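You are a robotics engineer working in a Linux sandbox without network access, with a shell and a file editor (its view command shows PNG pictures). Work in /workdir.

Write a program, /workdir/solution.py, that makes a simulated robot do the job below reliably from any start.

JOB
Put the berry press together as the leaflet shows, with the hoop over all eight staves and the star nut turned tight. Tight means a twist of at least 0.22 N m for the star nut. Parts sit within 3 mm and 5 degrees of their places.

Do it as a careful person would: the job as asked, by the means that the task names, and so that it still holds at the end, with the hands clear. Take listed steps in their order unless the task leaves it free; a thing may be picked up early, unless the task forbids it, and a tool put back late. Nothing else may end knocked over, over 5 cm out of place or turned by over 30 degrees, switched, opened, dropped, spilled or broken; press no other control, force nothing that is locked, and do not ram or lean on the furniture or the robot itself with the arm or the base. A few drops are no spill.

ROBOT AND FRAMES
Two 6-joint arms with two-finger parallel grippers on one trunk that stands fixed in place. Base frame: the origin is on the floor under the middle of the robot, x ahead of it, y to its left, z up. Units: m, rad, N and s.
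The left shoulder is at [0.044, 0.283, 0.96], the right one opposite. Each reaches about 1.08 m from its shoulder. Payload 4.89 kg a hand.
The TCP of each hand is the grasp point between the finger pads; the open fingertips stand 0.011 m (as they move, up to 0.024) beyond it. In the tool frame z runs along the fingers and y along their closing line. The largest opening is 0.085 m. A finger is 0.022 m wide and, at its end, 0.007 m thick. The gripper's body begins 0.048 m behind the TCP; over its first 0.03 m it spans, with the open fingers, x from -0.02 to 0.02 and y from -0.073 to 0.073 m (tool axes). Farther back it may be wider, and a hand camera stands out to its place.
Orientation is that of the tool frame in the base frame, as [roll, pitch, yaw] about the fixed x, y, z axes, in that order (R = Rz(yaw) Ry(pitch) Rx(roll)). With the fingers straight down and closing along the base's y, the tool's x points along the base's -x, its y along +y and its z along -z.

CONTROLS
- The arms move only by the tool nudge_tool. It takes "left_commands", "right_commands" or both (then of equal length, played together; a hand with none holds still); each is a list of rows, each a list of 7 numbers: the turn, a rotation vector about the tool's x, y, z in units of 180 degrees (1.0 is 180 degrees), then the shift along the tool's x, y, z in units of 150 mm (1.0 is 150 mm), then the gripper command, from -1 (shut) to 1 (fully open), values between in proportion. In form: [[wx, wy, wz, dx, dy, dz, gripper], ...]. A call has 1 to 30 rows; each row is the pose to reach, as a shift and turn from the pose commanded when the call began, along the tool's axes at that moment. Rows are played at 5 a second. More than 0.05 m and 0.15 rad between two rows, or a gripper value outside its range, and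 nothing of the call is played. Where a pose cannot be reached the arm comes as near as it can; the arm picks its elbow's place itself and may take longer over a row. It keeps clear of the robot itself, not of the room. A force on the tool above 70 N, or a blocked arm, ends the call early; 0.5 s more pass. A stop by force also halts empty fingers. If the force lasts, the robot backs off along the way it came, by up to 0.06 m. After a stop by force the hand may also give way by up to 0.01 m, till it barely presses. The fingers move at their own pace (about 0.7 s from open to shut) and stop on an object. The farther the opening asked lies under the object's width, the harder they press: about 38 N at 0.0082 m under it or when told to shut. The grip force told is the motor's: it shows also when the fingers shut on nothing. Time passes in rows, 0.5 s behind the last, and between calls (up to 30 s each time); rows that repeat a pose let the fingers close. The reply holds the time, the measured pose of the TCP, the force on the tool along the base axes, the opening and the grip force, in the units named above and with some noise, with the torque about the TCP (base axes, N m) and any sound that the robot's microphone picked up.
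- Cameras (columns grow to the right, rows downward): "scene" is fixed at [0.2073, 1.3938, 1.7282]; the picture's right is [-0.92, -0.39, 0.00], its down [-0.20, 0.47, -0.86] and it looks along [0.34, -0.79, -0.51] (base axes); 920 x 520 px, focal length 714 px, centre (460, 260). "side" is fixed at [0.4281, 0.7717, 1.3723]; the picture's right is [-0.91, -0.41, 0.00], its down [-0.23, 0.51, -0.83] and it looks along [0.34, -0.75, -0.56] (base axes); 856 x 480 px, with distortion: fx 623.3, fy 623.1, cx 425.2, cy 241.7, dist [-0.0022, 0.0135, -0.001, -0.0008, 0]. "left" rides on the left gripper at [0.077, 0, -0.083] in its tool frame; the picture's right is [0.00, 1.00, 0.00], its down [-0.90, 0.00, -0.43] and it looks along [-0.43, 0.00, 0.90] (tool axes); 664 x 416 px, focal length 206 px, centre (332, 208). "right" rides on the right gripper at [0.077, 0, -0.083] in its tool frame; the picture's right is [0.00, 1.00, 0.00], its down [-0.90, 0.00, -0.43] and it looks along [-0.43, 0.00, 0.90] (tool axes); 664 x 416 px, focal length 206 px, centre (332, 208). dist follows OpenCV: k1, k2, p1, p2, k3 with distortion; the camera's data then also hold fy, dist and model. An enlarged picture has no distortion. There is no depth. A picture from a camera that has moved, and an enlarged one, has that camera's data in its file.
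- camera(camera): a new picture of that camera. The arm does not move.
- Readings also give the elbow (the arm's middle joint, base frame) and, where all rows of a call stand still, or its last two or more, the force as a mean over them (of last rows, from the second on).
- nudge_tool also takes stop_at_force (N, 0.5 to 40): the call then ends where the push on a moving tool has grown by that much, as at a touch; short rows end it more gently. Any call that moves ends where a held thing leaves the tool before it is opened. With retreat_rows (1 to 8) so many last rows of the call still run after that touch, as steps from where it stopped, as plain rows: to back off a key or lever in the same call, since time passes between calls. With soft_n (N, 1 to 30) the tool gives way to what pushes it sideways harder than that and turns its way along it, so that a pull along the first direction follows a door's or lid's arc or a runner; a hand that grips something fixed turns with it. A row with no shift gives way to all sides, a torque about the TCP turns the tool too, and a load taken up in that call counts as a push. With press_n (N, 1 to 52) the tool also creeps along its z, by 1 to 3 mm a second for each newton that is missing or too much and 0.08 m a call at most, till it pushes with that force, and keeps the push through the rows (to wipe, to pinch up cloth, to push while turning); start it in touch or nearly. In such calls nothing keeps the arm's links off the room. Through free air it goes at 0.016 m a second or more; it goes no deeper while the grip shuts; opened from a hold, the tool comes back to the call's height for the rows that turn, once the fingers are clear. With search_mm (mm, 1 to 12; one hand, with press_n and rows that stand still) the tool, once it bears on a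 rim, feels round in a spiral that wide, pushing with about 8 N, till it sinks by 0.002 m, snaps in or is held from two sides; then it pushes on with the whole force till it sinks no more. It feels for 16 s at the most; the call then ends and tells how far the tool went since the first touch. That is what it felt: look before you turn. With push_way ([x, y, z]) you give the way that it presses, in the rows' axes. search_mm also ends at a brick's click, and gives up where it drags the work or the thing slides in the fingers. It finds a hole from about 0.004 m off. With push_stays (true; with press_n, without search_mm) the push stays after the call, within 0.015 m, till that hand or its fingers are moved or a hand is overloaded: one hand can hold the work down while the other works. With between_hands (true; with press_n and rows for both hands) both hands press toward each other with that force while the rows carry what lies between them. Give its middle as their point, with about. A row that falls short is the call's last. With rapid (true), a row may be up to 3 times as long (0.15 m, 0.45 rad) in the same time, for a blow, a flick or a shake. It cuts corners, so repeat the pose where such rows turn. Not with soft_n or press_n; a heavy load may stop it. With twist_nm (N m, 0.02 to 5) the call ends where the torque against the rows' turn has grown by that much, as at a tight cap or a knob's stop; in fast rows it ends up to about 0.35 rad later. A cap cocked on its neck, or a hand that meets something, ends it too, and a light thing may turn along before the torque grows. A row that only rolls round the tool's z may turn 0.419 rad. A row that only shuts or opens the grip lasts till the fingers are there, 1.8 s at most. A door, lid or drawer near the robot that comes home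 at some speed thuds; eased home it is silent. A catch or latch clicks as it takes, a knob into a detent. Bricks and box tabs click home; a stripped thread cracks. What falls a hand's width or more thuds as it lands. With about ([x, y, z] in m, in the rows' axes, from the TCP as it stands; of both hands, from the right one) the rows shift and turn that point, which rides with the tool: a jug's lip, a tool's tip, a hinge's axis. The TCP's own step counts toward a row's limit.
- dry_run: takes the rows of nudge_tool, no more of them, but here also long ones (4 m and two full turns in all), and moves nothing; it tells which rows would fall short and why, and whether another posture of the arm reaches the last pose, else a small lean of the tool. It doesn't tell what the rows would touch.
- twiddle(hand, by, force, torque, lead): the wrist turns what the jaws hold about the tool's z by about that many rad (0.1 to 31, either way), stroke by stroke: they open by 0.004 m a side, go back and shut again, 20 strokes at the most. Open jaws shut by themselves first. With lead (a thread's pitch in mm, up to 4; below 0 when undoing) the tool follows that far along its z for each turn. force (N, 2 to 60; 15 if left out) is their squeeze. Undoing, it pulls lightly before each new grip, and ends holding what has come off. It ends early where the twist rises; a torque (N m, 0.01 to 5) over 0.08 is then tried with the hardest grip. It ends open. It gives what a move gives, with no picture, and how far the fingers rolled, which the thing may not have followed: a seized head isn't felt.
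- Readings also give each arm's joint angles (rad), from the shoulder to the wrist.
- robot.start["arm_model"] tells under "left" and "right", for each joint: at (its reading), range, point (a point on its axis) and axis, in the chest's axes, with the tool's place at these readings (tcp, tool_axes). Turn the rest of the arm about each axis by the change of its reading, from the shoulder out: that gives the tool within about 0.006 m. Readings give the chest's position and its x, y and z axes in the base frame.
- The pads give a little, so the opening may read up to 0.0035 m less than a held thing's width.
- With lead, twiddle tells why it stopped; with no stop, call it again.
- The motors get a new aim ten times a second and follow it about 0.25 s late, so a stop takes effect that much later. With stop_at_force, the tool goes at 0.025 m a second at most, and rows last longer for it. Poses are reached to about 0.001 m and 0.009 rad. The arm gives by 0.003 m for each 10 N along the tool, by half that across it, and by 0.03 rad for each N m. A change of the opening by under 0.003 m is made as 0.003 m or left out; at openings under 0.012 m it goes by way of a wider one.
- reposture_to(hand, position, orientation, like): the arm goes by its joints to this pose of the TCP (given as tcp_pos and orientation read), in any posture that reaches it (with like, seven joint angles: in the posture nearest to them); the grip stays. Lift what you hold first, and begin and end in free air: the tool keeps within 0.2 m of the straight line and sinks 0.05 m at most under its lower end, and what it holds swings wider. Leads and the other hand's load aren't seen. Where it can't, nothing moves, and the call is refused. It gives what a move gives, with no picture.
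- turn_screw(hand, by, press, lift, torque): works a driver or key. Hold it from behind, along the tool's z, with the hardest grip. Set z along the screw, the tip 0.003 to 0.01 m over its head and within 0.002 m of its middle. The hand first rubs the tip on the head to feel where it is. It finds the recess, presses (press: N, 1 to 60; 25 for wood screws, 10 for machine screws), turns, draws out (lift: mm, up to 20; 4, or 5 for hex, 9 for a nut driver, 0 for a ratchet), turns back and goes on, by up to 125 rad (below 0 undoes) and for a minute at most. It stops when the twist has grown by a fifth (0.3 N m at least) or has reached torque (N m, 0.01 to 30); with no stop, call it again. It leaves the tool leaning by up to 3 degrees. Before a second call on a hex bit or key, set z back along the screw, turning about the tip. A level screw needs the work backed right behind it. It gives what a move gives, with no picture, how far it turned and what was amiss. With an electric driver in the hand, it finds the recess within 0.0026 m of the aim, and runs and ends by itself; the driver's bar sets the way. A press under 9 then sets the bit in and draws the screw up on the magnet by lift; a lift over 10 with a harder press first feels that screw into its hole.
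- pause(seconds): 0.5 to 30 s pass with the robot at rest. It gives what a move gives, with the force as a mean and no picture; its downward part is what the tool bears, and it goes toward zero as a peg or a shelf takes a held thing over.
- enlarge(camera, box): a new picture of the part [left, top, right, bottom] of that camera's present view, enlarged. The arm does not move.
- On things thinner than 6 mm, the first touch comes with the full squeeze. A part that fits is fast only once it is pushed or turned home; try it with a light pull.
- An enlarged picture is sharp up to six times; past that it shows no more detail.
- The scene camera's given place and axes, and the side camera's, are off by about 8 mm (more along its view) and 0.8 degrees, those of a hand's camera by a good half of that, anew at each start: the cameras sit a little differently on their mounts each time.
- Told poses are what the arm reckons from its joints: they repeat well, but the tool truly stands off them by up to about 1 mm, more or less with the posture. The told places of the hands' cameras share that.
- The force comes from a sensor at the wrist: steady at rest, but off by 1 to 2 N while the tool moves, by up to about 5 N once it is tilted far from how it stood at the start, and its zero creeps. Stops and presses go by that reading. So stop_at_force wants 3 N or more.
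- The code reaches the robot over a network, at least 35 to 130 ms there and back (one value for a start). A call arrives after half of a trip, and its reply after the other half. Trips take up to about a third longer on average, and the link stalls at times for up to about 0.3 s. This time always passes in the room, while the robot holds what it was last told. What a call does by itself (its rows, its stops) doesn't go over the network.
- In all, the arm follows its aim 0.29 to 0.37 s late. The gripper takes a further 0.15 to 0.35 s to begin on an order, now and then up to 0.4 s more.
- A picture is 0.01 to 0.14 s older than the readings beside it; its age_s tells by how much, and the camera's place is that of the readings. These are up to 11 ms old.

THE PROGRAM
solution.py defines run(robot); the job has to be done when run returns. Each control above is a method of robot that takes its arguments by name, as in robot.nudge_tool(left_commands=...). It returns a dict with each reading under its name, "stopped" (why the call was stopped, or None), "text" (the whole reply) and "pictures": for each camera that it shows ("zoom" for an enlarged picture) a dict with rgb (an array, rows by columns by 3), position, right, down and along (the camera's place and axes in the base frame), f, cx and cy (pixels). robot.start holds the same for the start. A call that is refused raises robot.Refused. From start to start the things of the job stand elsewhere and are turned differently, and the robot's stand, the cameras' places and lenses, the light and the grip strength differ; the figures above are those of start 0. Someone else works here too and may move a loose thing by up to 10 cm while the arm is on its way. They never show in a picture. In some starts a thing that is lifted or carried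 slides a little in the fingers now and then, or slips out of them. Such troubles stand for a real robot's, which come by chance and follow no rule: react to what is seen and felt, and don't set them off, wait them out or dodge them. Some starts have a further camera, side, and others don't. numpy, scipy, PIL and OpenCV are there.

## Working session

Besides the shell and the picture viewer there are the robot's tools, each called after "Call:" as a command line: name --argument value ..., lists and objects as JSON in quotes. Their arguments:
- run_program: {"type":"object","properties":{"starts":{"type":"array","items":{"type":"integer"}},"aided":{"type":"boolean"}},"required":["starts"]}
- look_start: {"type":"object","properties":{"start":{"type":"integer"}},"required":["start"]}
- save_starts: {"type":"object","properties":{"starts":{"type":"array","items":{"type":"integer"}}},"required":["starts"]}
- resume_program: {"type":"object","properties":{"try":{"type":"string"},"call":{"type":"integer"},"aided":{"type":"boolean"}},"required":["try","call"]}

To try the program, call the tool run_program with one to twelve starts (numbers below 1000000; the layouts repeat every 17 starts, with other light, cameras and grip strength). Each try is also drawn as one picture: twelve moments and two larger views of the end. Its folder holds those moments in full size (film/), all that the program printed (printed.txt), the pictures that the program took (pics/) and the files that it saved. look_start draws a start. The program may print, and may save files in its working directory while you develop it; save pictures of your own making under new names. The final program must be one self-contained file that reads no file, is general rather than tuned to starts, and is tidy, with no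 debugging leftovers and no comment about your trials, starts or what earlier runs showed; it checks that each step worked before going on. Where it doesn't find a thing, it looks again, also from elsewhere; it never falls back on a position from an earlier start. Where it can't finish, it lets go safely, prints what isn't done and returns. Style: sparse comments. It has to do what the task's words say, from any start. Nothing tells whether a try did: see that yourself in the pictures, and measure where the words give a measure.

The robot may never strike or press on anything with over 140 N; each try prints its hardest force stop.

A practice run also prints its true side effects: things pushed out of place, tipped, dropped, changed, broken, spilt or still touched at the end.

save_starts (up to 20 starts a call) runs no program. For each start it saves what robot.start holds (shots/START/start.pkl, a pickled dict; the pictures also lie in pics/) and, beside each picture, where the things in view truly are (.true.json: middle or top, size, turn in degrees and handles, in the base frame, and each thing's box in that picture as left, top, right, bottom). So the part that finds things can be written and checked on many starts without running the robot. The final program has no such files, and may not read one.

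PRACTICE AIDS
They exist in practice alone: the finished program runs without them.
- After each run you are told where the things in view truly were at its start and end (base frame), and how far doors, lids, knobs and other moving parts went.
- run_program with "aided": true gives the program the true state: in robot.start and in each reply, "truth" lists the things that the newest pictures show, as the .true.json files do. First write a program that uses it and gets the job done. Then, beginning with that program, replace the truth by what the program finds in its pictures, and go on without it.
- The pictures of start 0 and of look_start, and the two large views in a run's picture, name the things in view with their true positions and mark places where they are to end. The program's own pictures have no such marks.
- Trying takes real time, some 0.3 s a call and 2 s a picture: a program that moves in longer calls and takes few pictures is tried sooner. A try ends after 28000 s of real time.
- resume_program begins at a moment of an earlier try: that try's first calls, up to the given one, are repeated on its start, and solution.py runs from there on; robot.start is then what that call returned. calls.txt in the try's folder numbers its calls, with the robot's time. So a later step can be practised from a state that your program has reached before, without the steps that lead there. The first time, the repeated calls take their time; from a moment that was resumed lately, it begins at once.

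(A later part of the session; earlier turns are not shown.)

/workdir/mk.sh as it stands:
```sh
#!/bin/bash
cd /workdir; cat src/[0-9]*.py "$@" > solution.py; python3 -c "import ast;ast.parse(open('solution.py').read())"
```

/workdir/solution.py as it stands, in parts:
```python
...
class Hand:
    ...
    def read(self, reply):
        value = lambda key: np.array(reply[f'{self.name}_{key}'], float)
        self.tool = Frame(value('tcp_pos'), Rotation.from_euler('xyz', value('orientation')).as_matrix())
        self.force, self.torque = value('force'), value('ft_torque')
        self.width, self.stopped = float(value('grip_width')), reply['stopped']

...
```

```bash
cd /workdir && for r in runs/036_*; do echo "$(basename $r) $(grep -h '^twists' $r/trace.txt | tail -1 | cut -c8-100)"; grep -h "^CHECK" $r/trace.txt; grep -h "^CHECK" -B12 $r/trace.txt | grep -o "stopped.*" | head -2; done; echo; grep -n "" runs/036_start3/trace.txt | sed -n 36,48p | sed -E 's/, /,/g; s/ T \[[^]]*\]//' | cut -c1-200
```

```text
036_start0 left 180 [0.0, 0.23, 0.08, 0.15, 0.16, 0.36, 0.45, 0.43]
CHECK lean 0 idle 0.02 0.01 0.0:0.19 0.3:0.45 1.5:0.13 2.1:-0.09 2.9:0.30 3.4:0.49 4.3:0.58 5.1:0.41 5.8:0.29 6.6:0.30 7.3:0.30
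036_start1 right 180 [0.14, 0.19, 0.18, 0.25, 0.28, 0.35, 0.38, 0.53]
CHECK lean 0 idle 0.03 0.02 0.0:0.09 0.2:0.31 1.2:0.28 1.8:0.30 2.6:0.43 3.3:0.41 4.5:0.14 5.1:0.30 5.7:0.38 6.5:0.32 7.6:0.36
036_start10 left 120 [0.12, 0.06, 0.22, 0.22, 0.25, 0.21, 0.51, 0.63]
CHECK lean 5 idle 0.02 0.03 0.0:0.18 0.4:0.47 1.2:0.55 2.0:0.41 2.8:0.34 3.8:0.39 4.3:0.32 5.3:0.21 5.9:0.24 6.9:0.22 7.5:0.30
036_start11 right 180 [0.07, 0.19, 0.24, 0.27, 0.31, 0.4, 0.36, 0.39]
CHECK lean 0 idle 0.0 -0.01 0.0:0.38 0.3:0.33 1.3:0.52 1.8:0.56 2.7:0.55 3.6:0.38 4.2:0.63 5.0:0.56 5.9:0.55 6.7:0.62 7.4:0.63
036_start15 left 180 [0.11, 0.23, 0.16, 0.22, 0.27, 0.33, 0.46, 0.4]
CHECK lean 0 idle 0.01 -0.01 0.0:-0.12 0.3:0.18 1.3:0.57 1.9:0.41 2.8:0.41 3.4:0.30 4.4:0.61 5.1:0.53 5.9:0.47 6.9:0.34 7.3:0.40
036_start3 left 180 [0.04, 0.09, 0.06, 0.1, 0.45, 0.36, 0.21, 0.64]
CHECK lean 0 idle 0.02 0.01 0.0:-0.33 0.4:-0.03 1.2:0.06 1.9:0.39 2.5:0.41 3.3:-0.04 4.0:0.20 5.1:0.33 5.7:0.62 6.4:0.20 7.1:0.63
036_start4 right 180 [0.07, 0.07, 0.12, 0.11, 0.3, 0.15, 0.38, 0.38]
CHECK lean 0 idle 0.03 0.01 0.0:-0.36 0.5:0.27 1.1:0.13 1.9:-0.02 2.6:0.29 3.4:0.00 4.2:0.36 4.9:-0.08 5.6:-0.04 6.5:0.13 7.2:-0.12
036_start7 left 180 [0.22, 0.16, 0.22, 0.14, 0.32, 0.36, 0.48, 0.58]
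CHECK lean 0 idle -0.01 -0.01 0.0:0.21 0.4:0.53 1.0:0.15 2.0:0.59 2.5:0.39 3.5:0.28 4.1:0.13 5.0:0.55 5.9:0.65 6.3:0.63 7.1:0.67

36:   fit find_staves [15,16,17] q 0.80 at [704.8,320.7,744.9] moved [0.7,-0.1,-0.0] [0.0,0.0,-0.04]
37:STEP 1 fitting the drain plate
38:40 l locate/vantage t 76.1 n 13 at [539.4,524.9,928.5] err [-0.4,0.1,0.1] [0.07,0.06,-0.04] F [0.9,-1.0,0.5] w 85.3    
39:   fit locate [19] q 0.81 at [539.0,525.2,739.7] moved [0.1,-0.2,-0.1] [0.0,0.0,0.0]
40:43 l set_part/pick t 79.1 n 9 at [532.8,518.3,816.3] err [-0.6,-0.2,0.2] [-0.18,0.06,-0.18] F [2.8,-1.0,2.1] w 40.3    
41:   fit pick [20] q 0.81 at [539.1,524.7,740.7] moved [-0.3,-0.3,1.0] [0.0,0.0,0.0]
42:45 l pick/take t 80.2 n 2 at [533.5,517.8,797.2] err [0.0,-0.2,0.1] [-0.13,0.13,-0.1] F [2.3,-1.1,2.1] w 40.3    
43:46 l pick/take t 82.3 n 7 at [533.7,517.8,772.1] err [0.2,-0.2,-0.0] [-0.13,0.13,-0.1] F [2.0,-1.0,2.2] w 40.3 {'stop_at_force': 8}   
44:47 l shut_on/jaws t 84.6 n 5 at [533.7,517.8,772.1] err [0.2,-0.2,-0.0] [-0.13,0.13,-0.1] F [1.7,-0.7,2.3] w 0.0    
45:48 l release/jaws t 86.6 n 5 at [533.7,517.8,772.1] err [0.2,-0.2,-0.0] [-0.13,0.13,-0.1] F [1.8,-1.3,2.3] w 9.9    
46:49 l attempt/clear_hands t 89.9 n 4 at [533.2,517.8,832.2] err [-0.3,-0.2,0.1] [-0.13,0.13,-0.1] F [2.6,-1.0,1.2] w 9.9 {'stop_at_force': 15}   
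47:50 l views_of/vantage t 93.5 n 14 at [592.6,81.8,1053.4] err [0.0,-0.3,-0.4] [0.16,-0.3,-0.08] F [2.1,-0.5,0.8] w 9.9    
48:52 l views_of/vantage t 96.3 n 10 at [569.1,171.4,1053.8] err [0.7,-0.0,0.0] [-0.18,0.05,0.25] F [1.8,0.6,1.0] w 9.9    
```

```bash
cd /workdir && ./mk.sh && cp solution.py dev/solution_037.py && python3 -c "
import ast;s=open('solution.py').read();ast.parse(s);print(s.count('\n'), 'trace' in s, 'pickle' in s, max(map(len,s.split('\n'))))"
```

```text
1721 False False 120
```

Call:
run_program --starts '[300,301,302,303,304,305,306,307,308,309,310,311]'

```text
start 300: the program ran to its end; ended at 900 s after 464 calls; force stops 0; side effects: none; picture: runs/037_start300/film.png
truly, at the start (base frame, m): oak stave middle [0.667, 0.19, 0.79], turned -90.0 degrees; oak stave middle [0.713, 0.19, 0.79], turned -90.0 degrees; oak stave middle [0.759, 0.19, 0.79], turned -90.0 degrees; oak stave middle [0.805, 0.19, 0.79], turned -90.0 degrees; oak stave middle [0.667, 0.12, 0.79], turned -90.0 degrees; oak stave middle [0.713, 0.12, 0.79], turned -90.0 degrees; oak stave middle [0.759, 0.12, 0.79], turned -90.0 degrees; oak stave middle [0.805, 0.12, 0.79], turned -90.0 degrees; drain plate middle [0.681, 0.302, 0.751], turned -84.0 degrees; basket hoop middle [0.759, -0.25, 0.75], turned 99.0 degrees; pressing plate middle [0.96, 0.217, 0.771], turned 173.0 degrees; oak block middle [0.809, -0.418, 0.75], turned 2.0 degrees; oak block middle [0.618, -0.237, 0.75], turned 24.0 degrees; thrust collar middle [0.628, -0.499, 0.748], turned 131.0 degrees; star nut middle [0.613, -0.421, 0.752], turned 80.0 degrees; press pan middle [0.755, -0.05, 0.839], turned -90.0 degrees
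truly, at the end (base frame, m): oak stave middle [0.806, -0.089, 0.825], turned 45.0 degrees; oak stave middle [0.822, -0.049, 0.825], turned -90.0 degrees; oak stave middle [0.805, -0.01, 0.825], turned -45.0 degrees; oak stave middle [0.766, -0.106, 0.825], turned 0.0 degrees; oak stave middle [0.766, 0.006, 0.825], turned 0.0 degrees; oak stave middle [0.726, -0.09, 0.825], turned -45.0 degrees; oak stave middle [0.726, -0.01, 0.825], turned 45.0 degrees; oak stave middle [0.71, -0.05, 0.825], turned -90.0 degrees; drain plate middle [0.766, -0.05, 0.791], turned -104.0 degrees; basket hoop middle [0.765, -0.049, 0.864], turned 120.0 degrees; pressing plate middle [0.765, -0.05, 0.833], turned 153.0 degrees; oak block middle [0.765, -0.05, 0.894], turned 33.0 degrees; oak block middle [0.766, -0.05, 0.874], turned 43.0 degrees; thrust collar middle [0.766, -0.05, 0.912], turned -158.0 degrees; star nut middle [0.766, -0.05, 0.932], turned 92.0 degrees
The press is put together and the star nut is tight.

start 301: the program ran to its end; ended at 903 s after 465 calls; force stops 0; side effects: none; picture: runs/037_start301/film.png
truly, at the start (base frame, m): oak stave middle [0.717, 0.29, 0.79], turned -90.0 degrees; oak stave middle [0.763, 0.29, 0.79], turned -90.0 degrees; oak stave middle [0.809, 0.29, 0.79], turned -90.0 degrees; oak stave middle [0.855, 0.29, 0.79], turned -90.0 degrees; oak stave middle [0.717, 0.22, 0.79], turned -90.0 degrees; oak stave middle [0.763, 0.22, 0.79], turned -90.0 degrees; oak stave middle [0.809, 0.22, 0.79], turned -90.0 degrees; oak stave middle [0.855, 0.22, 0.79], turned -90.0 degrees; drain plate middle [0.682, 0.512, 0.751], turned -118.0 degrees; basket hoop middle [0.927, -0.145, 0.75], turned -11.0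 degrees; pressing plate middle [0.821, 0.424, 0.771], turned 84.0 degrees; oak block middle [0.688, -0.164, 0.75], turned 88.0 degrees; oak block middle [0.645, -0.398, 0.75], turned -135.0 degrees; thrust collar middle [0.624, 0.013, 0.748], turned -19.0 degrees; star nut middle [0.854, -0.35, 0.752], turned 83.0 degrees; press pan middle [0.805, 0.05, 0.839], turned -90.0 degrees
truly, at the end (base frame, m): oak stave middle [0.816, -0.006, 0.825], turned 0.0 degrees; oak stave middle [0.856, 0.09, 0.825], turned -45.0 degrees; oak stave middle [0.856, 0.011, 0.825], turned 45.0 degrees; oak stave middle [0.872, 0.05, 0.825], turned -90.0 degrees; oak stave middle [0.816, 0.106, 0.825], turned 0.0 degrees; oak stave middle [0.776, 0.011, 0.825], turned -45.0 degrees; oak stave middle [0.776, 0.089, 0.825], turned 45.0 degrees; oak stave middle [0.76, 0.05, 0.825], turned -90.0 degrees; drain plate middle [0.816, 0.05, 0.791], turned -158.0 degrees; basket hoop middle [0.816, 0.05, 0.864], turned -1.0 degrees; pressing plate middle [0.816, 0.051, 0.833], turned 48.0 degrees; oak block middle [0.816, 0.05, 0.874], turned 97.0 degrees; oak block middle [0.815, 0.05, 0.894], turned -105.0 degrees; thrust collar middle [0.816, 0.05, 0.912], turned -19.0 degrees; star nut middle [0.816, 0.05, 0.932], turned 87.0 degrees
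The press is put together and the star nut is tight.

start 302: the program ran to its end; ended at 1127 s after 570 calls; force stops 0; side effects: none; picture: runs/037_start302/film.png
truly, at the start (base frame, m): oak stave middle [0.717, 0.29, 0.79], turned -90.0 degrees; oak stave middle [0.763, 0.29, 0.79], turned -90.0 degrees; oak stave middle [0.809, 0.29, 0.79], turned -90.0 degrees; oak stave middle [0.855, 0.29, 0.79], turned -90.0 degrees; oak stave middle [0.717, 0.22, 0.79], turned -90.0 degrees; oak stave middle [0.763, 0.22, 0.79], turned -90.0 degrees; oak stave middle [0.809, 0.22, 0.79], turned -90.0 degrees; oak stave middle [0.855, 0.22, 0.79], turned -90.0 degrees; drain plate middle [0.688, 0.417, 0.751], turned -40.0 degrees; basket hoop middle [0.898, -0.209, 0.75], turned -112.0 degrees; pressing plate middle [0.954, 0.219, 0.771], turned -10.0 degrees; oak block middle [0.655, 0.045, 0.75], turned 107.0 degrees; oak block middle [0.697, -0.169, 0.75], turned 18.0 degrees; thrust collar middle [0.705, -0.283, 0.748], turned 81.0 degrees; star nut middle [0.752, -0.401, 0.752], turned -53.0 degrees; press pan middle [0.805, 0.05, 0.839], turned -90.0 degrees
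truly, at the end (base frame, m): oak stave middle [0.856, 0.01, 0.825], turned 45.0 degrees; oak stave middle [0.872, 0.05, 0.825], turned -90.0 degrees; oak stave middle [0.856, 0.09, 0.825], turned -45.0 degrees; oak stave middle [0.816, -0.006, 0.825], turned 0.0 degrees; oak stave middle [0.816, 0.106, 0.825], turned 0.0 degrees; oak stave middle [0.776, 0.01, 0.825], turned -45.0 degrees; oak stave middle [0.76, 0.05, 0.825], turned -90.0 degrees; oak stave middle [0.777, 0.09, 0.825], turned 45.0 degrees; drain plate middle [0.816, 0.05, 0.791], turned -88.0 degrees; basket hoop middle [0.816, 0.05, 0.864], turned -92.0 degrees; pressing plate middle [0.815, 0.05, 0.833], turned -32.0 degrees; oak block middle [0.816, 0.05, 0.874], turned 107.0 degrees; oak block middle [0.815, 0.05, 0.894], turned 27.0 degrees; thrust collar middle [0.816, 0.05, 0.912], turned 101.0 degrees; star nut middle [0.816, 0.05, 0.932], turned -34.0 degrees
the drain plate slipped out of the fingers; trying again
the oak stave slipped out of the fingers; trying again
The press is put together and the star nut is tight.

start 303: the program ran to its end; ended at 938 s after 489 calls; force stops 0; side effects: none; picture: runs/037_start303/film.png
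truly, at the start (base frame, m): oak stave middle [0.717, 0.29, 0.79], turned -90.0 degrees; oak stave middle [0.763, 0.29, 0.79], turned -90.0 degrees; oak stave middle [0.809, 0.29, 0.79], turned -90.0 degrees; oak stave middle [0.855, 0.29, 0.79], turned -90.0 degrees; oak stave middle [0.717, 0.22, 0.79], turned -90.0 degrees; oak stave middle [0.763, 0.22, 0.79], turned -90.0 degrees; oak stave middle [0.809, 0.22, 0.79], turned -90.0 degrees; oak stave middle [0.855, 0.22, 0.79], turned -90.0 degrees; drain plate middle [0.646, 0.209, 0.751], turned 94.0 degrees; basket hoop middle [0.862, -0.143, 0.75], turned -101.0 degrees; pressing plate middle [0.752, 0.422, 0.771], turned -153.0 degrees; oak block middle [0.654, -0.158, 0.75], turned 129.0 degrees; oak block middle [0.664, -0.294, 0.75], turned -25.0 degrees; thrust collar middle [0.73, -0.171, 0.748], turned -97.0 degrees; star nut middle [0.79, -0.284, 0.752], turned 169.0 degrees; press pan middle [0.805, 0.05, 0.839], turned -90.0 degrees
truly, at the end (base frame, m): oak stave middle [0.872, 0.05, 0.825], turned -90.0 degrees; oak stave middle [0.856, 0.01, 0.825], turned 45.0 degrees; oak stave middle [0.816, -0.006, 0.825], turned 0.0 degrees; oak stave middle [0.855, 0.09, 0.825], turned -45.0 degrees; oak stave middle [0.816, 0.106, 0.825], turned 0.0 degrees; oak stave middle [0.776, 0.01, 0.825], turned -45.0 degrees; oak stave middle [0.776, 0.09, 0.825], turned 45.0 degrees; oak stave middle [0.76, 0.05, 0.825], turned -90.0 degrees; drain plate middle [0.816, 0.049, 0.791], turned 85.0 degrees; basket hoop middle [0.816, 0.05, 0.864], turned -91.0 degrees; pressing plate middle [0.816, 0.05, 0.833], turned -178.0 degrees; oak block middle [0.816, 0.049, 0.874], turned 139.0 degrees; oak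 block middle [0.816, 0.05, 0.894], turned -6.0 degrees; thrust collar middle [0.816, 0.049, 0.912], turned -87.0 degrees; star nut middle [0.816, 0.05, 0.932], turned 143.0 degrees
the star nut was no longer where it had been seen; trying again
The press is put together and the star nut is tight.

start 304: the program ran to its end; ended at 858 s after 466 calls; force stops 0; side effects: none; picture: runs/037_start304/film.png
truly, at the start (base frame, m): oak stave middle [0.717, 0.34, 0.79], turned -90.0 degrees; oak stave middle [0.763, 0.34, 0.79], turned -90.0 degrees; oak stave middle [0.809, 0.34, 0.79], turned -90.0 degrees; oak stave middle [0.855, 0.34, 0.79], turned -90.0 degrees; oak stave middle [0.717, 0.27, 0.79], turned -90.0 degrees; oak stave middle [0.763, 0.27, 0.79], turned -90.0 degrees; oak stave middle [0.809, 0.27, 0.79], turned -90.0 degrees; oak stave middle [0.855, 0.27, 0.79], turned -90.0 degrees; drain plate middle [0.692, 0.494, 0.751], turned 92.0 degrees; basket hoop middle [0.782, -0.109, 0.75], turned -136.0 degrees; pressing plate middle [0.949, 0.424, 0.771], turned -13.0 degrees; oak block middle [0.639, -0.334, 0.75], turned 55.0 degrees; oak block middle [0.628, -0.212, 0.75], turned -77.0 degrees; thrust collar middle [0.633, -0.065, 0.748], turned -37.0 degrees; star nut middle [0.751, -0.309, 0.752], turned -50.0 degrees; press pan middle [0.805, 0.1, 0.839], turned -90.0 degrees
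truly, at the end (base frame, m): oak stave middle [0.856, 0.061, 0.825], turned 45.0 degrees; oak stave middle [0.816, 0.044, 0.825], turned 0.0 degrees; oak stave middle [0.872, 0.1, 0.825], turned -90.0 degrees; oak stave middle [0.855, 0.14, 0.825], turned -45.0 degrees; oak stave middle [0.816, 0.156, 0.825], turned 0.0 degrees; oak stave middle [0.776, 0.061, 0.825], turned -45.0 degrees; oak stave middle [0.76, 0.1, 0.825], turned -90.0 degrees; oak stave middle [0.776, 0.139, 0.825], turned 45.0 degrees; drain plate middle [0.815, 0.1, 0.791], turned 59.0 degrees; basket hoop middle [0.816, 0.1, 0.864], turned -126.0 degrees; pressing plate middle [0.815, 0.1, 0.833], turned -33.0 degrees; oak block middle [0.816, 0.1, 0.894], turned 85.0 degrees; oak block middle [0.816, 0.099, 0.874], turned -57.0 degrees; thrust collar middle [0.816, 0.1, 0.912], turned -27.0 degrees; star nut middle [0.816, 0.1, 0.932], turned -77.0 degrees
The press is put together and the star nut is tight.

start 305: the program ran to its end; ended at 875 s after 466 calls; force stops 0; side effects: none; picture: runs/037_start305/film.png
truly, at the start (base frame, m): oak stave middle [0.667, 0.24, 0.79], turned -90.0 degrees; oak stave middle [0.713, 0.24, 0.79], turned -90.0 degrees; oak stave middle [0.759, 0.24, 0.79], turned -90.0 degrees; oak stave middle [0.805, 0.24, 0.79], turned -90.0 degrees; oak stave middle [0.667, 0.17, 0.79], turned -90.0 degrees; oak stave middle [0.713, 0.17, 0.79], turned -90.0 degrees; oak stave middle [0.759, 0.17, 0.79], turned -90.0 degrees; oak stave middle [0.805, 0.17, 0.79], turned -90.0 degrees; drain plate middle [0.591, 0.249, 0.751], turned 8.0 degrees; basket hoop middle [0.827, -0.188, 0.75], turned -167.0 degrees; pressing plate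 middle [0.877, 0.479, 0.771], turned 75.0 degrees; oak block middle [0.674, -0.25, 0.75], turned 125.0 degrees; oak block middle [0.651, -0.165, 0.75], turned 152.0 degrees; thrust collar middle [0.641, -0.379, 0.748], turned -152.0 degrees; star nut middle [0.971, -0.316, 0.752], turned 23.0 degrees; press pan middle [0.755, 0.0, 0.839], turned -90.0 degrees
truly, at the end (base frame, m): oak stave middle [0.822, 0.0, 0.825], turned -90.0 degrees; oak stave middle [0.806, -0.04, 0.825], turned 45.0 degrees; oak stave middle [0.766, -0.056, 0.825], turned 0.0 degrees; oak stave middle [0.806, 0.04, 0.825], turned -45.0 degrees; oak stave middle [0.766, 0.056, 0.825], turned 0.0 degrees; oak stave middle [0.726, -0.039, 0.825], turned -45.0 degrees; oak stave middle [0.726, 0.039, 0.825], turned 45.0 degrees; oak stave middle [0.71, 0.0, 0.825], turned -90.0 degrees; drain plate middle [0.766, -0.001, 0.791], turned -12.0 degrees; basket hoop middle [0.766, 0.0, 0.864], turned -145.0 degrees; pressing plate middle [0.765, 0.0, 0.833], turned 47.0 degrees; oak block middle [0.766, 0.001, 0.894], turned 144.0 degrees; oak block middle [0.766, 0.0, 0.874], turned -169.0 degrees; thrust collar middle [0.765, 0.0, 0.912], turned -122.0 degrees; star nut middle [0.766, 0.0, 0.932], turned 31.0 degrees
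The press is put together and the star nut is tight.

start 306: the program ran to its end; ended at 858 s after 441 calls; force stops 0; side effects: none; picture: runs/037_start306/film.png
truly, at the start (base frame, m): oak stave middle [0.667, 0.29, 0.79], turned -90.0 degrees; oak stave middle [0.713, 0.29, 0.79], turned -90.0 degrees; oak stave middle [0.759, 0.29, 0.79], turned -90.0 degrees; oak stave middle [0.805, 0.29, 0.79], turned -90.0 degrees; oak stave middle [0.667, 0.22, 0.79], turned -90.0 degrees; oak stave middle [0.713, 0.22, 0.79], turned -90.0 degrees; oak stave middle [0.759, 0.22, 0.79], turned -90.0 degrees; oak stave middle [0.805, 0.22, 0.79], turned -90.0 degrees; drain plate middle [0.584, 0.129, 0.751], turned 10.0 degrees; basket hoop middle [0.857, -0.194, 0.75], turned -98.0 degrees; pressing plate middle [0.903, 0.385, 0.771], turned -136.0 degrees; oak block middle [0.669, -0.128, 0.75], turned 21.0 degrees; oak block middle [0.665, -0.426, 0.75], turned 178.0 degrees; thrust collar middle [0.764, -0.408, 0.748], turned 79.0 degrees; star nut middle [0.652, -0.251, 0.752], turned -138.0 degrees; press pan middle [0.755, 0.05, 0.839], turned -90.0 degrees
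truly, at the end (base frame, m): oak stave middle [0.806, 0.01, 0.825], turned 45.0 degrees; oak stave middle [0.805, 0.09, 0.825], turned -45.0 degrees; oak stave middle [0.766, -0.006, 0.825], turned 0.0 degrees; oak stave middle [0.822, 0.05, 0.825], turned -90.0 degrees; oak stave middle [0.766, 0.106, 0.825], turned 0.0 degrees; oak stave middle [0.726, 0.011, 0.825], turned -45.0 degrees; oak stave middle [0.726, 0.089, 0.825], turned 45.0 degrees; oak stave middle [0.71, 0.05, 0.825], turned -90.0 degrees; drain plate middle [0.766, 0.05, 0.791], turned 4.0 degrees; basket hoop middle [0.766, 0.05, 0.864], turned -77.0 degrees; pressing plate middle [0.766, 0.05, 0.833], turned -177.0 degrees; oak block middle [0.765, 0.05, 0.874], turned 33.0 degrees; oak block middle [0.766, 0.05, 0.894], turned -153.0 degrees; thrust collar middle [0.766, 0.05, 0.912], turned 109.0 degrees; star nut middle [0.766, 0.05, 0.932], turned -150.0 degrees
The press is put together and the star nut is tight.

start 307: the program ran to its end; ended at 1063 s after 546 calls; force stops 0; side effects: none; picture: runs/037_start307/film.png
truly, at the start (base frame, m): oak stave middle [0.617, 0.29, 0.79], turned -90.0 degrees; oak stave middle [0.663, 0.29, 0.79], turned -90.0 degrees; oak stave middle [0.709, 0.29, 0.79], turned -90.0 degrees; oak stave middle [0.755, 0.29, 0.79], turned -90.0 degrees; oak stave middle [0.617, 0.22, 0.79], turned -90.0 degrees; oak stave middle [0.663, 0.22, 0.79], turned -90.0 degrees; oak stave middle [0.709, 0.22, 0.79], turned -90.0 degrees; oak stave middle [0.755, 0.22, 0.79], turned -90.0 degrees; drain plate middle [0.668, 0.477, 0.751], turned -107.0 degrees; basket hoop middle [0.731, -0.212, 0.75], turned -17.0 degrees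; pressing plate middle [0.928, 0.319, 0.771], turned -71.0 degrees; oak block middle [0.558, -0.292, 0.75], turned 95.0 degrees; oak block middle [0.541, -0.102, 0.75], turned 96.0 degrees; thrust collar middle [0.619, -0.37, 0.748], turned -83.0 degrees; star nut middle [0.69, -0.4, 0.752], turned -104.0 degrees; press pan middle [0.705, 0.05, 0.839], turned -90.0 degrees
truly, at the end (base frame, m): oak stave middle [0.755, 0.01, 0.825], turned 45.0 degrees; oak stave middle [0.755, 0.09, 0.825], turned -45.0 degrees; oak stave middle [0.772, 0.05, 0.825], turned -90.0 degrees; oak stave middle [0.716, -0.006, 0.825], turned 0.0 degrees; oak stave middle [0.716, 0.106, 0.825], turned 0.0 degrees; oak stave middle [0.677, 0.01, 0.825], turned -45.0 degrees; oak stave middle [0.676, 0.089, 0.825], turned 45.0 degrees; oak stave middle [0.66, 0.05, 0.825], turned -90.0 degrees; drain plate middle [0.717, 0.05, 0.791], turned -147.0 degrees; basket hoop middle [0.716, 0.051, 0.864], turned 2.0 degrees; pressing plate middle [0.716, 0.05, 0.833], turned -87.0 degrees; oak block middle [0.715, 0.05, 0.894], turned 126.0 degrees; oak block middle [0.716, 0.05, 0.874], turned 106.0 degrees; thrust collar middle [0.715, 0.05, 0.912], turned -44.0 degrees; star nut middle [0.716, 0.05, 0.932], turned -29.0 degrees
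the fingers missed the hoop; trying again
the star nut slipped out of the fingers; trying again
The press is put together and the star nut is tight.

start 308: the program ran to its end; ended at 989 s after 525 calls; force stops 0; side effects: none; picture: runs/037_start308/film.png
truly, at the start (base frame, m): oak stave middle [0.767, 0.24, 0.79], turned -90.0 degrees; oak stave middle [0.813, 0.24, 0.79], turned -90.0 degrees; oak stave middle [0.859, 0.24, 0.79], turned -90.0 degrees; oak stave middle [0.905, 0.24, 0.79], turned -90.0 degrees; oak stave middle [0.767, 0.17, 0.79], turned -90.0 degrees; oak stave middle [0.813, 0.17, 0.79], turned -90.0 degrees; oak stave middle [0.859, 0.17, 0.79], turned -90.0 degrees; oak stave middle [0.905, 0.17, 0.79], turned -90.0 degrees; drain plate middle [0.763, 0.36, 0.751], turned -178.0 degrees; basket hoop middle [0.918, -0.192, 0.75], turned -108.0 degrees; pressing plate middle [1.027, 0.342, 0.771], turned -79.0 degrees; oak block middle [0.749, -0.371, 0.75], turned 75.0 degrees; oak block middle [0.708, -0.248, 0.75], turned 42.0 degrees; thrust collar middle [0.992, -0.329, 0.748], turned 134.0 degrees; star nut middle [0.719, -0.15, 0.752], turned 132.0 degrees; press pan middle [0.855, 0.0, 0.839], turned -90.0 degrees
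truly, at the end (base frame, m): oak stave middle [0.905, 0.04, 0.825], turned -45.0 degrees; oak stave middle [0.922, 0.0, 0.825], turned -90.0 degrees; oak stave middle [0.866, 0.056, 0.825], turned 0.0 degrees; oak stave middle [0.866, -0.056, 0.825], turned 0.0 degrees; oak stave middle [0.905, -0.04, 0.825], turned -135.0 degrees; oak stave middle [0.827, -0.04, 0.825], turned -45.0 degrees; oak stave middle [0.826, 0.039, 0.825], turned 45.0 degrees; oak stave middle [0.81, 0.0, 0.825], turned -90.0 degrees; drain plate middle [0.866, 0.0, 0.791], turned 152.0 degrees; basket hoop middle [0.866, 0.0, 0.864], turned -88.0 degrees; pressing plate middle [0.866, 0.001, 0.833], turned -98.0 degrees; oak block middle [0.866, 0.0, 0.894], turned 105.0 degrees; oak block middle [0.866, -0.001, 0.874], turned 64.0 degrees; thrust collar middle [0.866, 0.0, 0.912], turned 154.0 degrees; star nut middle [0.866, 0.0, 0.932], turned 95.0 degrees
the oak block slipped out of the fingers; trying again
The press is put together and the star nut is tight.

start 309: the program ran to its end; ended at 937 s after 491 calls; force stops 0; side effects: none; picture: runs/037_start309/film.png
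truly, at the start (base frame, m): oak stave middle [0.567, 0.39, 0.79], turned -90.0 degrees; oak stave middle [0.613, 0.39, 0.79], turned -90.0 degrees; oak stave middle [0.659, 0.39, 0.79], turned -90.0 degrees; oak stave middle [0.705, 0.39, 0.79], turned -90.0 degrees; oak stave middle [0.567, 0.32, 0.79], turned -90.0 degrees; oak stave middle [0.613, 0.32, 0.79], turned -90.0 degrees; oak stave middle [0.659, 0.32, 0.79], turned -90.0 degrees; oak stave middle [0.705, 0.32, 0.79], turned -90.0 degrees; drain plate middle [0.539, 0.524, 0.751], turned -37.0 degrees; basket hoop middle [0.698, -0.096, 0.75], turned 145.0 degrees; pressing plate middle [0.706, 0.583, 0.771], turned 18.0 degrees; oak block middle [0.481, -0.17, 0.75], turned -97.0 degrees; oak block middle [0.522, -0.357, 0.75], turned 127.0 degrees; thrust collar middle [0.679, -0.232, 0.748], turned -93.0 degrees; star nut middle [0.682, -0.328, 0.752], turned 71.0 degrees; press pan middle [0.655, 0.15, 0.839], turned -90.0 degrees
truly, at the end (base frame, m): oak stave middle [0.666, 0.094, 0.825], turned 0.0 degrees; oak stave middle [0.706, 0.189, 0.825], turned -45.0 degrees; oak stave middle [0.722, 0.15, 0.825], turned -90.0 degrees; oak stave middle [0.705, 0.11, 0.825], turned 45.0 degrees; oak stave middle [0.627, 0.11, 0.825], turned 135.0 degrees; oak stave middle [0.666, 0.206, 0.825], turned 180.0 degrees; oak stave middle [0.61, 0.15, 0.825], turned -90.0 degrees; oak stave middle [0.626, 0.189, 0.825], turned 45.0 degrees; drain plate middle [0.666, 0.15, 0.791], turned -96.0 degrees; basket hoop middle [0.667, 0.15, 0.864], turned 165.0 degrees; pressing plate middle [0.665, 0.15, 0.833], turned -25.0 degrees; oak block middle [0.666, 0.15, 0.874], turned -76.0 degrees; oak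 block middle [0.666, 0.15, 0.894], turned -165.0 degrees; thrust collar middle [0.665, 0.15, 0.912], turned -63.0 degrees; star nut middle [0.666, 0.15, 0.932], turned 110.0 degrees
the star nut was no longer where it had been seen; trying again
The press is put together and the star nut is tight.

start 310: the program ran to its end; ended at 836 s after 460 calls; force stops 0; side effects: none; picture: runs/037_start310/film.png
truly, at the start (base frame, m): oak stave middle [0.617, 0.24, 0.79], turned -90.0 degrees; oak stave middle [0.663, 0.24, 0.79], turned -90.0 degrees; oak stave middle [0.709, 0.24, 0.79], turned -90.0 degrees; oak stave middle [0.755, 0.24, 0.79], turned -90.0 degrees; oak stave middle [0.617, 0.17, 0.79], turned -90.0 degrees; oak stave middle [0.663, 0.17, 0.79], turned -90.0 degrees; oak stave middle [0.709, 0.17, 0.79], turned -90.0 degrees; oak stave middle [0.755, 0.17, 0.79], turned -90.0 degrees; drain plate middle [0.601, 0.373, 0.751], turned -44.0 degrees; basket hoop middle [0.774, -0.221, 0.75], turned 99.0 degrees; pressing plate middle [0.79, 0.356, 0.771], turned 86.0 degrees; oak block middle [0.54, -0.04, 0.75], turned 60.0 degrees; oak block middle [0.546, -0.235, 0.75], turned 98.0 degrees; thrust collar middle [0.621, -0.13, 0.748], turned 168.0 degrees; star nut middle [0.639, -0.34, 0.752], turned 143.0 degrees; press pan middle [0.705, 0.0, 0.839], turned -90.0 degrees
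truly, at the end (base frame, m): oak stave middle [0.772, 0.0, 0.825], turned -90.0 degrees; oak stave middle [0.755, -0.04, 0.825], turned 45.0 degrees; oak stave middle [0.716, -0.056, 0.825], turned 0.0 degrees; oak stave middle [0.756, 0.04, 0.825], turned -45.0 degrees; oak stave middle [0.716, 0.056, 0.825], turned 0.0 degrees; oak stave middle [0.676, -0.04, 0.825], turned -45.0 degrees; oak stave middle [0.66, 0.0, 0.825], turned -90.0 degrees; oak stave middle [0.676, 0.039, 0.825], turned 45.0 degrees; drain plate middle [0.716, -0.001, 0.791], turned -74.0 degrees; basket hoop middle [0.716, 0.0, 0.864], turned 120.0 degrees; pressing plate middle [0.716, 0.0, 0.833], turned 48.0 degrees; oak block middle [0.715, 0.0, 0.894], turned 50.0 degrees; oak block middle [0.716, 0.0, 0.874], turned 107.0 degrees; thrust collar middle [0.716, 0.0, 0.912], turned 167.0 degrees; star nut middle [0.716, 0.0, 0.932], turned 145.0 degrees
The press is put together and the star nut is tight.

start 311: the program ran to its end; ended at 877 s after 466 calls; force stops 0; side effects: none; picture: runs/037_start311/film.png
truly, at the start (base frame, m): oak stave middle [0.667, 0.29, 0.79], turned -90.0 degrees; oak stave middle [0.713, 0.29, 0.79], turned -90.0 degrees; oak stave middle [0.759, 0.29, 0.79], turned -90.0 degrees; oak stave middle [0.805, 0.29, 0.79], turned -90.0 degrees; oak stave middle [0.667, 0.22, 0.79], turned -90.0 degrees; oak stave middle [0.713, 0.22, 0.79], turned -90.0 degrees; oak stave middle [0.759, 0.22, 0.79], turned -90.0 degrees; oak stave middle [0.805, 0.22, 0.79], turned -90.0 degrees; drain plate middle [0.825, 0.486, 0.751], turned 64.0 degrees; basket hoop middle [0.87, -0.143, 0.75], turned 96.0 degrees; pressing plate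 middle [0.952, 0.25, 0.771], turned 84.0 degrees; oak block middle [0.658, -0.105, 0.75], turned -17.0 degrees; oak block middle [0.615, -0.433, 0.75], turned 111.0 degrees; thrust collar middle [0.834, -0.274, 0.748], turned 114.0 degrees; star nut middle [0.663, -0.321, 0.752], turned -4.0 degrees; press pan middle [0.755, 0.05, 0.839], turned -90.0 degrees
truly, at the end (base frame, m): oak stave middle [0.805, 0.09, 0.825], turned -45.0 degrees; oak stave middle [0.766, -0.006, 0.825], turned 0.0 degrees; oak stave middle [0.805, 0.01, 0.825], turned 45.0 degrees; oak stave middle [0.822, 0.05, 0.825], turned -90.0 degrees; oak stave middle [0.766, 0.106, 0.825], turned 0.0 degrees; oak stave middle [0.726, 0.011, 0.825], turned -45.0 degrees; oak stave middle [0.726, 0.09, 0.825], turned 45.0 degrees; oak stave middle [0.71, 0.05, 0.825], turned -90.0 degrees; drain plate middle [0.766, 0.05, 0.791], turned 35.0 degrees; basket hoop middle [0.765, 0.05, 0.864], turned 108.0 degrees; pressing plate middle [0.765, 0.051, 0.833], turned 63.0 degrees; oak block middle [0.766, 0.05, 0.874], turned -17.0 degrees; oak block middle [0.766, 0.05, 0.894], turned 153.0 degrees; thrust collar middle [0.766, 0.05, 0.912], turned 133.0 degrees; star nut middle [0.766, 0.05, 0.932], turned -31.0 degrees
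The press is put together and the star nut is tight.
```

View /workdir/runs/037_start302/film.png

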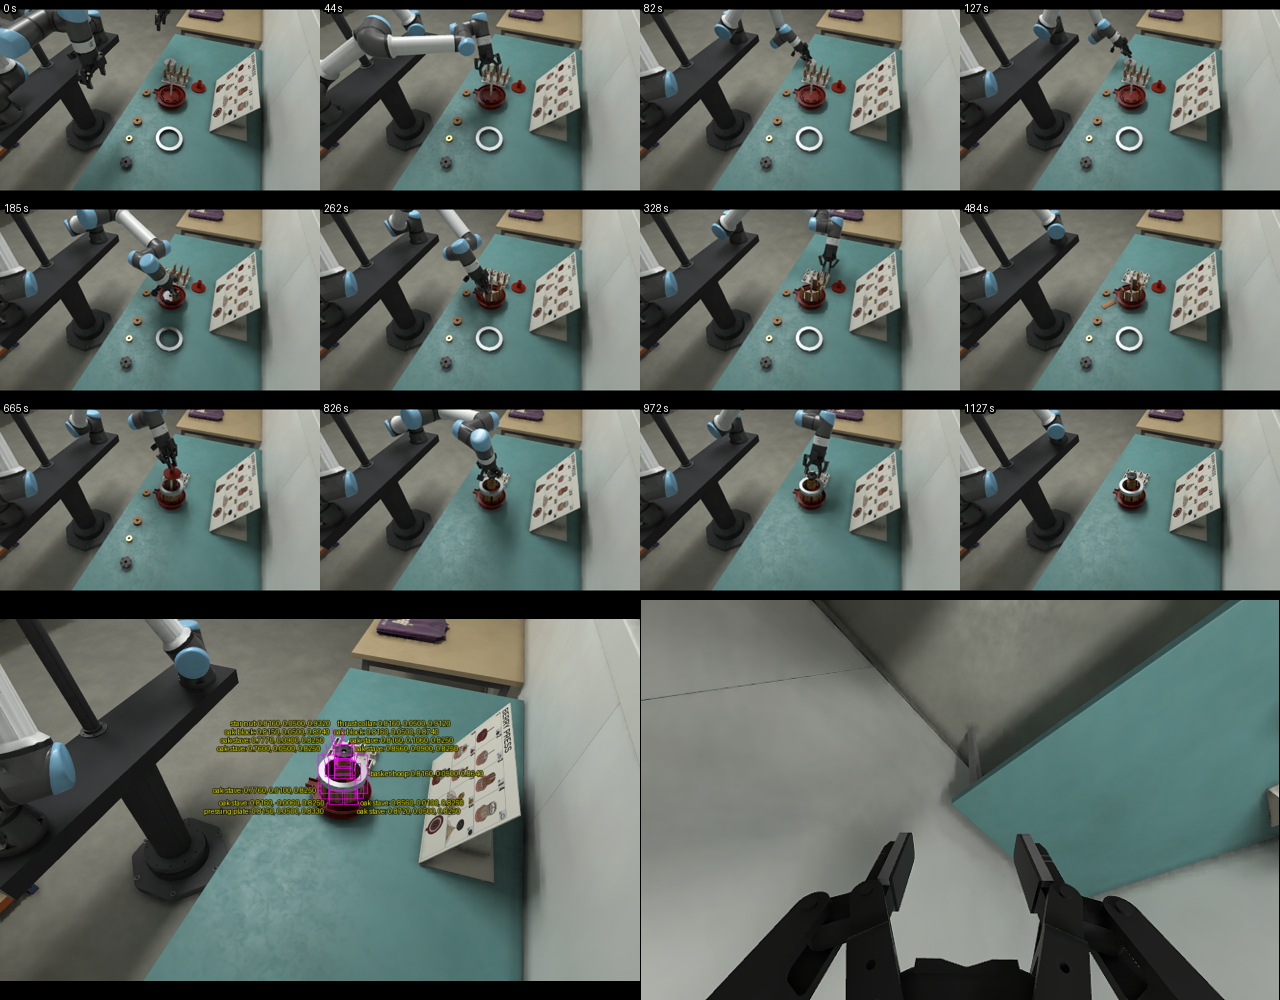

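Call:
run_program --starts '[312,313,314,315,316]'

```text
start 312: the program ran to its end; ended at 1045 s after 541 calls; force stops 0; side effects: none; picture: runs/038_start312/film.png
truly, at the start (base frame, m): oak stave middle [0.717, 0.34, 0.79], turned -90.0 degrees; oak stave middle [0.763, 0.34, 0.79], turned -90.0 degrees; oak stave middle [0.809, 0.34, 0.79], turned -90.0 degrees; oak stave middle [0.855, 0.34, 0.79], turned -90.0 degrees; oak stave middle [0.717, 0.27, 0.79], turned -90.0 degrees; oak stave middle [0.763, 0.27, 0.79], turned -90.0 degrees; oak stave middle [0.809, 0.27, 0.79], turned -90.0 degrees; oak stave middle [0.855, 0.27, 0.79], turned -90.0 degrees; drain plate middle [0.763, 0.505, 0.751], turned -176.0 degrees; basket hoop middle [0.755, -0.098, 0.75], turned -79.0 degrees; pressing plate middle [0.953, 0.399, 0.771], turned -1.0 degrees; oak block middle [0.647, 0.055, 0.75], turned 145.0 degrees; oak block middle [0.668, -0.303, 0.75], turned -34.0 degrees; thrust collar middle [0.658, -0.227, 0.748], turned -110.0 degrees; star nut middle [0.962, -0.38, 0.752], turned 173.0 degrees; press pan middle [0.805, 0.1, 0.839], turned -90.0 degrees
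truly, at the end (base frame, m): oak stave middle [0.872, 0.1, 0.825], turned -90.0 degrees; oak stave middle [0.855, 0.06, 0.825], turned 45.0 degrees; oak stave middle [0.816, 0.044, 0.825], turned 0.0 degrees; oak stave middle [0.855, 0.139, 0.825], turned -45.0 degrees; oak stave middle [0.816, 0.156, 0.825], turned 0.0 degrees; oak stave middle [0.776, 0.14, 0.825], turned 45.0 degrees; oak stave middle [0.76, 0.1, 0.825], turned -90.0 degrees; oak stave middle [0.776, 0.061, 0.825], turned -45.0 degrees; drain plate middle [0.816, 0.1, 0.791], turned 148.0 degrees; basket hoop middle [0.816, 0.1, 0.864], turned -69.0 degrees; pressing plate middle [0.815, 0.1, 0.833], turned -22.0 degrees; oak block middle [0.816, 0.1, 0.894], turned 155.0 degrees; oak block middle [0.816, 0.1, 0.874], turned 36.0 degrees; thrust collar middle [0.816, 0.1, 0.912], turned -90.0 degrees; star nut middle [0.816, 0.1, 0.932], turned -128.0 degrees
the star nut slipped out of the fingers; trying again
The press is put together and the star nut is tight.

start 313: the program ran to its end; ended at 867 s after 462 calls; force stops 0; side effects: none; picture: runs/038_start313/film.png
truly, at the start (base frame, m): oak stave middle [0.667, 0.29, 0.79], turned -90.0 degrees; oak stave middle [0.713, 0.29, 0.79], turned -90.0 degrees; oak stave middle [0.759, 0.29, 0.79], turned -90.0 degrees; oak stave middle [0.805, 0.29, 0.79], turned -90.0 degrees; oak stave middle [0.667, 0.22, 0.79], turned -90.0 degrees; oak stave middle [0.713, 0.22, 0.79], turned -90.0 degrees; oak stave middle [0.759, 0.22, 0.79], turned -90.0 degrees; oak stave middle [0.805, 0.22, 0.79], turned -90.0 degrees; drain plate middle [0.619, 0.403, 0.751], turned -128.0 degrees; basket hoop middle [0.746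, -0.222, 0.75], turned -3.0 degrees; pressing plate middle [0.89, 0.449, 0.771], turned -175.0 degrees; oak block middle [0.561, -0.124, 0.75], turned -125.0 degrees; oak block middle [0.677, -0.419, 0.75], turned 124.0 degrees; thrust collar middle [0.578, -0.395, 0.748], turned 171.0 degrees; star nut middle [0.862, -0.343, 0.752], turned 105.0 degrees
truly, at the end (base frame, m): oak stave middle [0.806, 0.01, 0.825], turned 45.0 degrees; oak stave middle [0.766, -0.006, 0.825], turned 0.0 degrees; oak stave middle [0.822, 0.05, 0.825], turned -90.0 degrees; oak stave middle [0.806, 0.09, 0.825], turned -45.0 degrees; oak stave middle [0.766, 0.106, 0.825], turned 0.0 degrees; oak stave middle [0.727, 0.011, 0.825], turned -45.0 degrees; oak stave middle [0.726, 0.089, 0.825], turned 45.0 degrees; oak stave middle [0.71, 0.05, 0.825], turned -90.0 degrees; drain plate middle [0.765, 0.05, 0.791], turned -158.0 degrees; basket hoop middle [0.767, 0.05, 0.864], turned 18.0 degrees; pressing plate middle [0.765, 0.05, 0.833], turned 155.0 degrees; oak block middle [0.767, 0.051, 0.874], turned -125.0 degrees; oak block middle [0.766, 0.05, 0.894], turned 154.0 degrees; thrust collar middle [0.767, 0.05, 0.912], turned -159.0 degrees; star nut middle [0.766, 0.05, 0.932], turned 92.0 degrees
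The press is put together and the star nut is tight.

start 314: the program ran to its end; ended at 911 s after 484 calls; force stops 0; side effects: none; picture: runs/038_start314/film.png
truly, at the start (base frame, m): oak stave middle [0.667, 0.24, 0.79], turned -90.0 degrees; oak stave middle [0.713, 0.24, 0.79], turned -90.0 degrees; oak stave middle [0.759, 0.24, 0.79], turned -90.0 degrees; oak stave middle [0.805, 0.24, 0.79], turned -90.0 degrees; oak stave middle [0.667, 0.17, 0.79], turned -90.0 degrees; oak stave middle [0.713, 0.17, 0.79], turned -90.0 degrees; oak stave middle [0.759, 0.17, 0.79], turned -90.0 degrees; oak stave middle [0.805, 0.17, 0.79], turned -90.0 degrees; drain plate middle [0.671, 0.452, 0.751], turned -89.0 degrees; basket hoop middle [0.84, -0.21, 0.75], turned 1.0 degrees; pressing plate middle [0.857, 0.49, 0.771], turned -152.0 degrees; oak block middle [0.705, -0.366, 0.75], turned 83.0 degrees; oak block middle [0.631, -0.237, 0.75], turned 79.0 degrees; thrust collar middle [0.719, -0.257, 0.748], turned -114.0 degrees; star nut middle [0.745, -0.483, 0.752], turned 148.0 degrees; press pan middle [0.755, 0.0, 0.839], turned -90.0 degrees
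truly, at the end (base frame, m): oak stave middle [0.766, -0.056, 0.825], turned 0.0 degrees; oak stave middle [0.805, 0.04, 0.825], turned -45.0 degrees; oak stave middle [0.806, -0.04, 0.825], turned 45.0 degrees; oak stave middle [0.822, 0.0, 0.825], turned -90.0 degrees; oak stave middle [0.727, -0.04, 0.825], turned -45.0 degrees; oak stave middle [0.726, 0.039, 0.825], turned 45.0 degrees; oak stave middle [0.71, 0.0, 0.825], turned -90.0 degrees; oak stave middle [0.766, 0.056, 0.825], turned 0.0 degrees; drain plate middle [0.766, 0.0, 0.791], turned -133.0 degrees; basket hoop middle [0.766, 0.0, 0.864], turned 21.0 degrees; pressing plate middle [0.765, 0.0, 0.833], turned -178.0 degrees; oak block middle [0.766, 0.0, 0.894], turned 108.0 degrees; oak block middle [0.766, 0.0, 0.874], turned 98.0 degrees; thrust collar middle [0.765, 0.0, 0.912], turned -94.0 degrees; star nut middle [0.766, 0.0, 0.932], turned 151.0 degrees
the oak block was no longer where it had been seen; trying again
The press is put together and the star nut is tight.

start 315: the program ran to its end; ended at 947 s after 497 calls; force stops 0; side effects: none; picture: runs/038_start315/film.png
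truly, at the start (base frame, m): oak stave middle [0.467, 0.19, 0.79], turned -90.0 degrees; oak stave middle [0.513, 0.19, 0.79], turned -90.0 degrees; oak stave middle [0.559, 0.19, 0.79], turned -90.0 degrees; oak stave middle [0.605, 0.19, 0.79], turned -90.0 degrees; oak stave middle [0.467, 0.12, 0.79], turned -90.0 degrees; oak stave middle [0.513, 0.12, 0.79], turned -90.0 degrees; oak stave middle [0.559, 0.12, 0.79], turned -90.0 degrees; oak stave middle [0.605, 0.12, 0.79], turned -90.0 degrees; drain plate middle [0.468, 0.389, 0.751], turned -51.0 degrees; basket hoop middle [0.51, -0.251, 0.75], turned -107.0 degrees; pressing plate middle [0.681, 0.277, 0.771], turned -96.0 degrees; oak block middle [0.376, -0.417, 0.75], turned 34.0 degrees; oak block middle [0.372, -0.243, 0.75], turned -34.0 degrees; thrust collar middle [0.458, -0.417, 0.748], turned -73.0 degrees; star nut middle [0.641, -0.388, 0.752], turned 90.0 degrees; leaflet middle [0.858, -0.13, 0.873], turned -106.0 degrees
truly, at the end (base frame, m): oak stave middle [0.622, -0.05, 0.825], turned -90.0 degrees; oak stave middle [0.605, -0.09, 0.825], turned 45.0 degrees; oak stave middle [0.606, -0.01, 0.825], turned -45.0 degrees; oak stave middle [0.566, -0.106, 0.825], turned 0.0 degrees; oak stave middle [0.566, 0.006, 0.825], turned 0.0 degrees; oak stave middle [0.526, -0.089, 0.825], turned -45.0 degrees; oak stave middle [0.526, -0.011, 0.825], turned 45.0 degrees; oak stave middle [0.51, -0.05, 0.825], turned -90.0 degrees; drain plate middle [0.566, -0.051, 0.791], turned -150.0 degrees; basket hoop middle [0.566, -0.05, 0.864], turned -88.0 degrees; pressing plate middle [0.565, -0.05, 0.833], turned -114.0 degrees; oak block middle [0.565, -0.05, 0.894], turned -176.0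 degrees; oak block middle [0.566, -0.05, 0.874], turned 56.0 degrees; thrust collar middle [0.565, -0.051, 0.912], turned 27.0 degrees; star nut middle [0.566, -0.05, 0.932], turned 96.0 degrees
the pressing plate was no longer where it had been seen; trying again
The press is put together and the star nut is tight.

start 316: the program ran to its end; ended at 1027 s after 542 calls; force stops 0; side effects: none; picture: runs/038_start316/film.png
truly, at the start (base frame, m): oak stave middle [0.767, 0.29, 0.79], turned -90.0 degrees; oak stave middle [0.813, 0.29, 0.79], turned -90.0 degrees; oak stave middle [0.859, 0.29, 0.79], turned -90.0 degrees; oak stave middle [0.905, 0.29, 0.79], turned -90.0 degrees; oak stave middle [0.767, 0.22, 0.79], turned -90.0 degrees; oak stave middle [0.813, 0.22, 0.79], turned -90.0 degrees; oak stave middle [0.859, 0.22, 0.79], turned -90.0 degrees; oak stave middle [0.905, 0.22, 0.79], turned -90.0 degrees; drain plate middle [0.81, 0.42, 0.751], turned -99.0 degrees; basket hoop middle [0.907, -0.185, 0.75], turned -99.0 degrees; pressing plate middle [0.976, 0.456, 0.771], turned -65.0 degrees; oak block middle [0.7, 0.082, 0.75], turned 0.0 degrees; oak block middle [0.681, -0.177, 0.75], turned 108.0 degrees; thrust collar middle [0.773, -0.101, 0.748], turned 102.0 degrees; star nut middle [0.77, -0.266, 0.752], turned 22.0 degrees
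truly, at the end (base frame, m): oak stave middle [0.866, -0.006, 0.825], turned 0.0 degrees; oak stave middle [0.922, 0.05, 0.825], turned -90.0 degrees; oak stave middle [0.906, 0.09, 0.825], turned -45.0 degrees; oak stave middle [0.905, 0.01, 0.825], turned 45.0 degrees; oak stave middle [0.866, 0.106, 0.825], turned 0.0 degrees; oak stave middle [0.826, 0.011, 0.825], turned -45.0 degrees; oak stave middle [0.826, 0.09, 0.825], turned 45.0 degrees; oak stave middle [0.81, 0.05, 0.825], turned -90.0 degrees; drain plate middle [0.866, 0.05, 0.791], turned -132.0 degrees; basket hoop middle [0.866, 0.05, 0.864], turned -90.0 degrees; pressing plate middle [0.865, 0.05, 0.833], turned -88.0 degrees; oak block middle [0.866, 0.05, 0.894], turned 27.0 degrees; oak block middle [0.865, 0.05, 0.874], turned 118.0 degrees; thrust collar middle [0.866, 0.05, 0.912], turned 112.0 degrees; star nut middle [0.866, 0.05, 0.932], turned -147.0 degrees
the oak block was no longer where it had been seen; trying again
the star nut slipped out of the fingers; trying again
The press is put together and the star nut is tight.
```

```bash
cd /workdir && cmp solution.py dev/solution_037.py && echo same && cat runs/03[78]_*/printed.txt | sed -E 's/the (drain plate|oak stave|oak block|star nut|pressing plate|hoop)/PART/' | sort | uniq -c
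```

```text
same
      6 PART slipped out of the fingers; trying again
      5 PART was no longer where it had been seen; trying again
     17 The press is put together and PART is tight.
      1 the fingers missed PART; trying again
```

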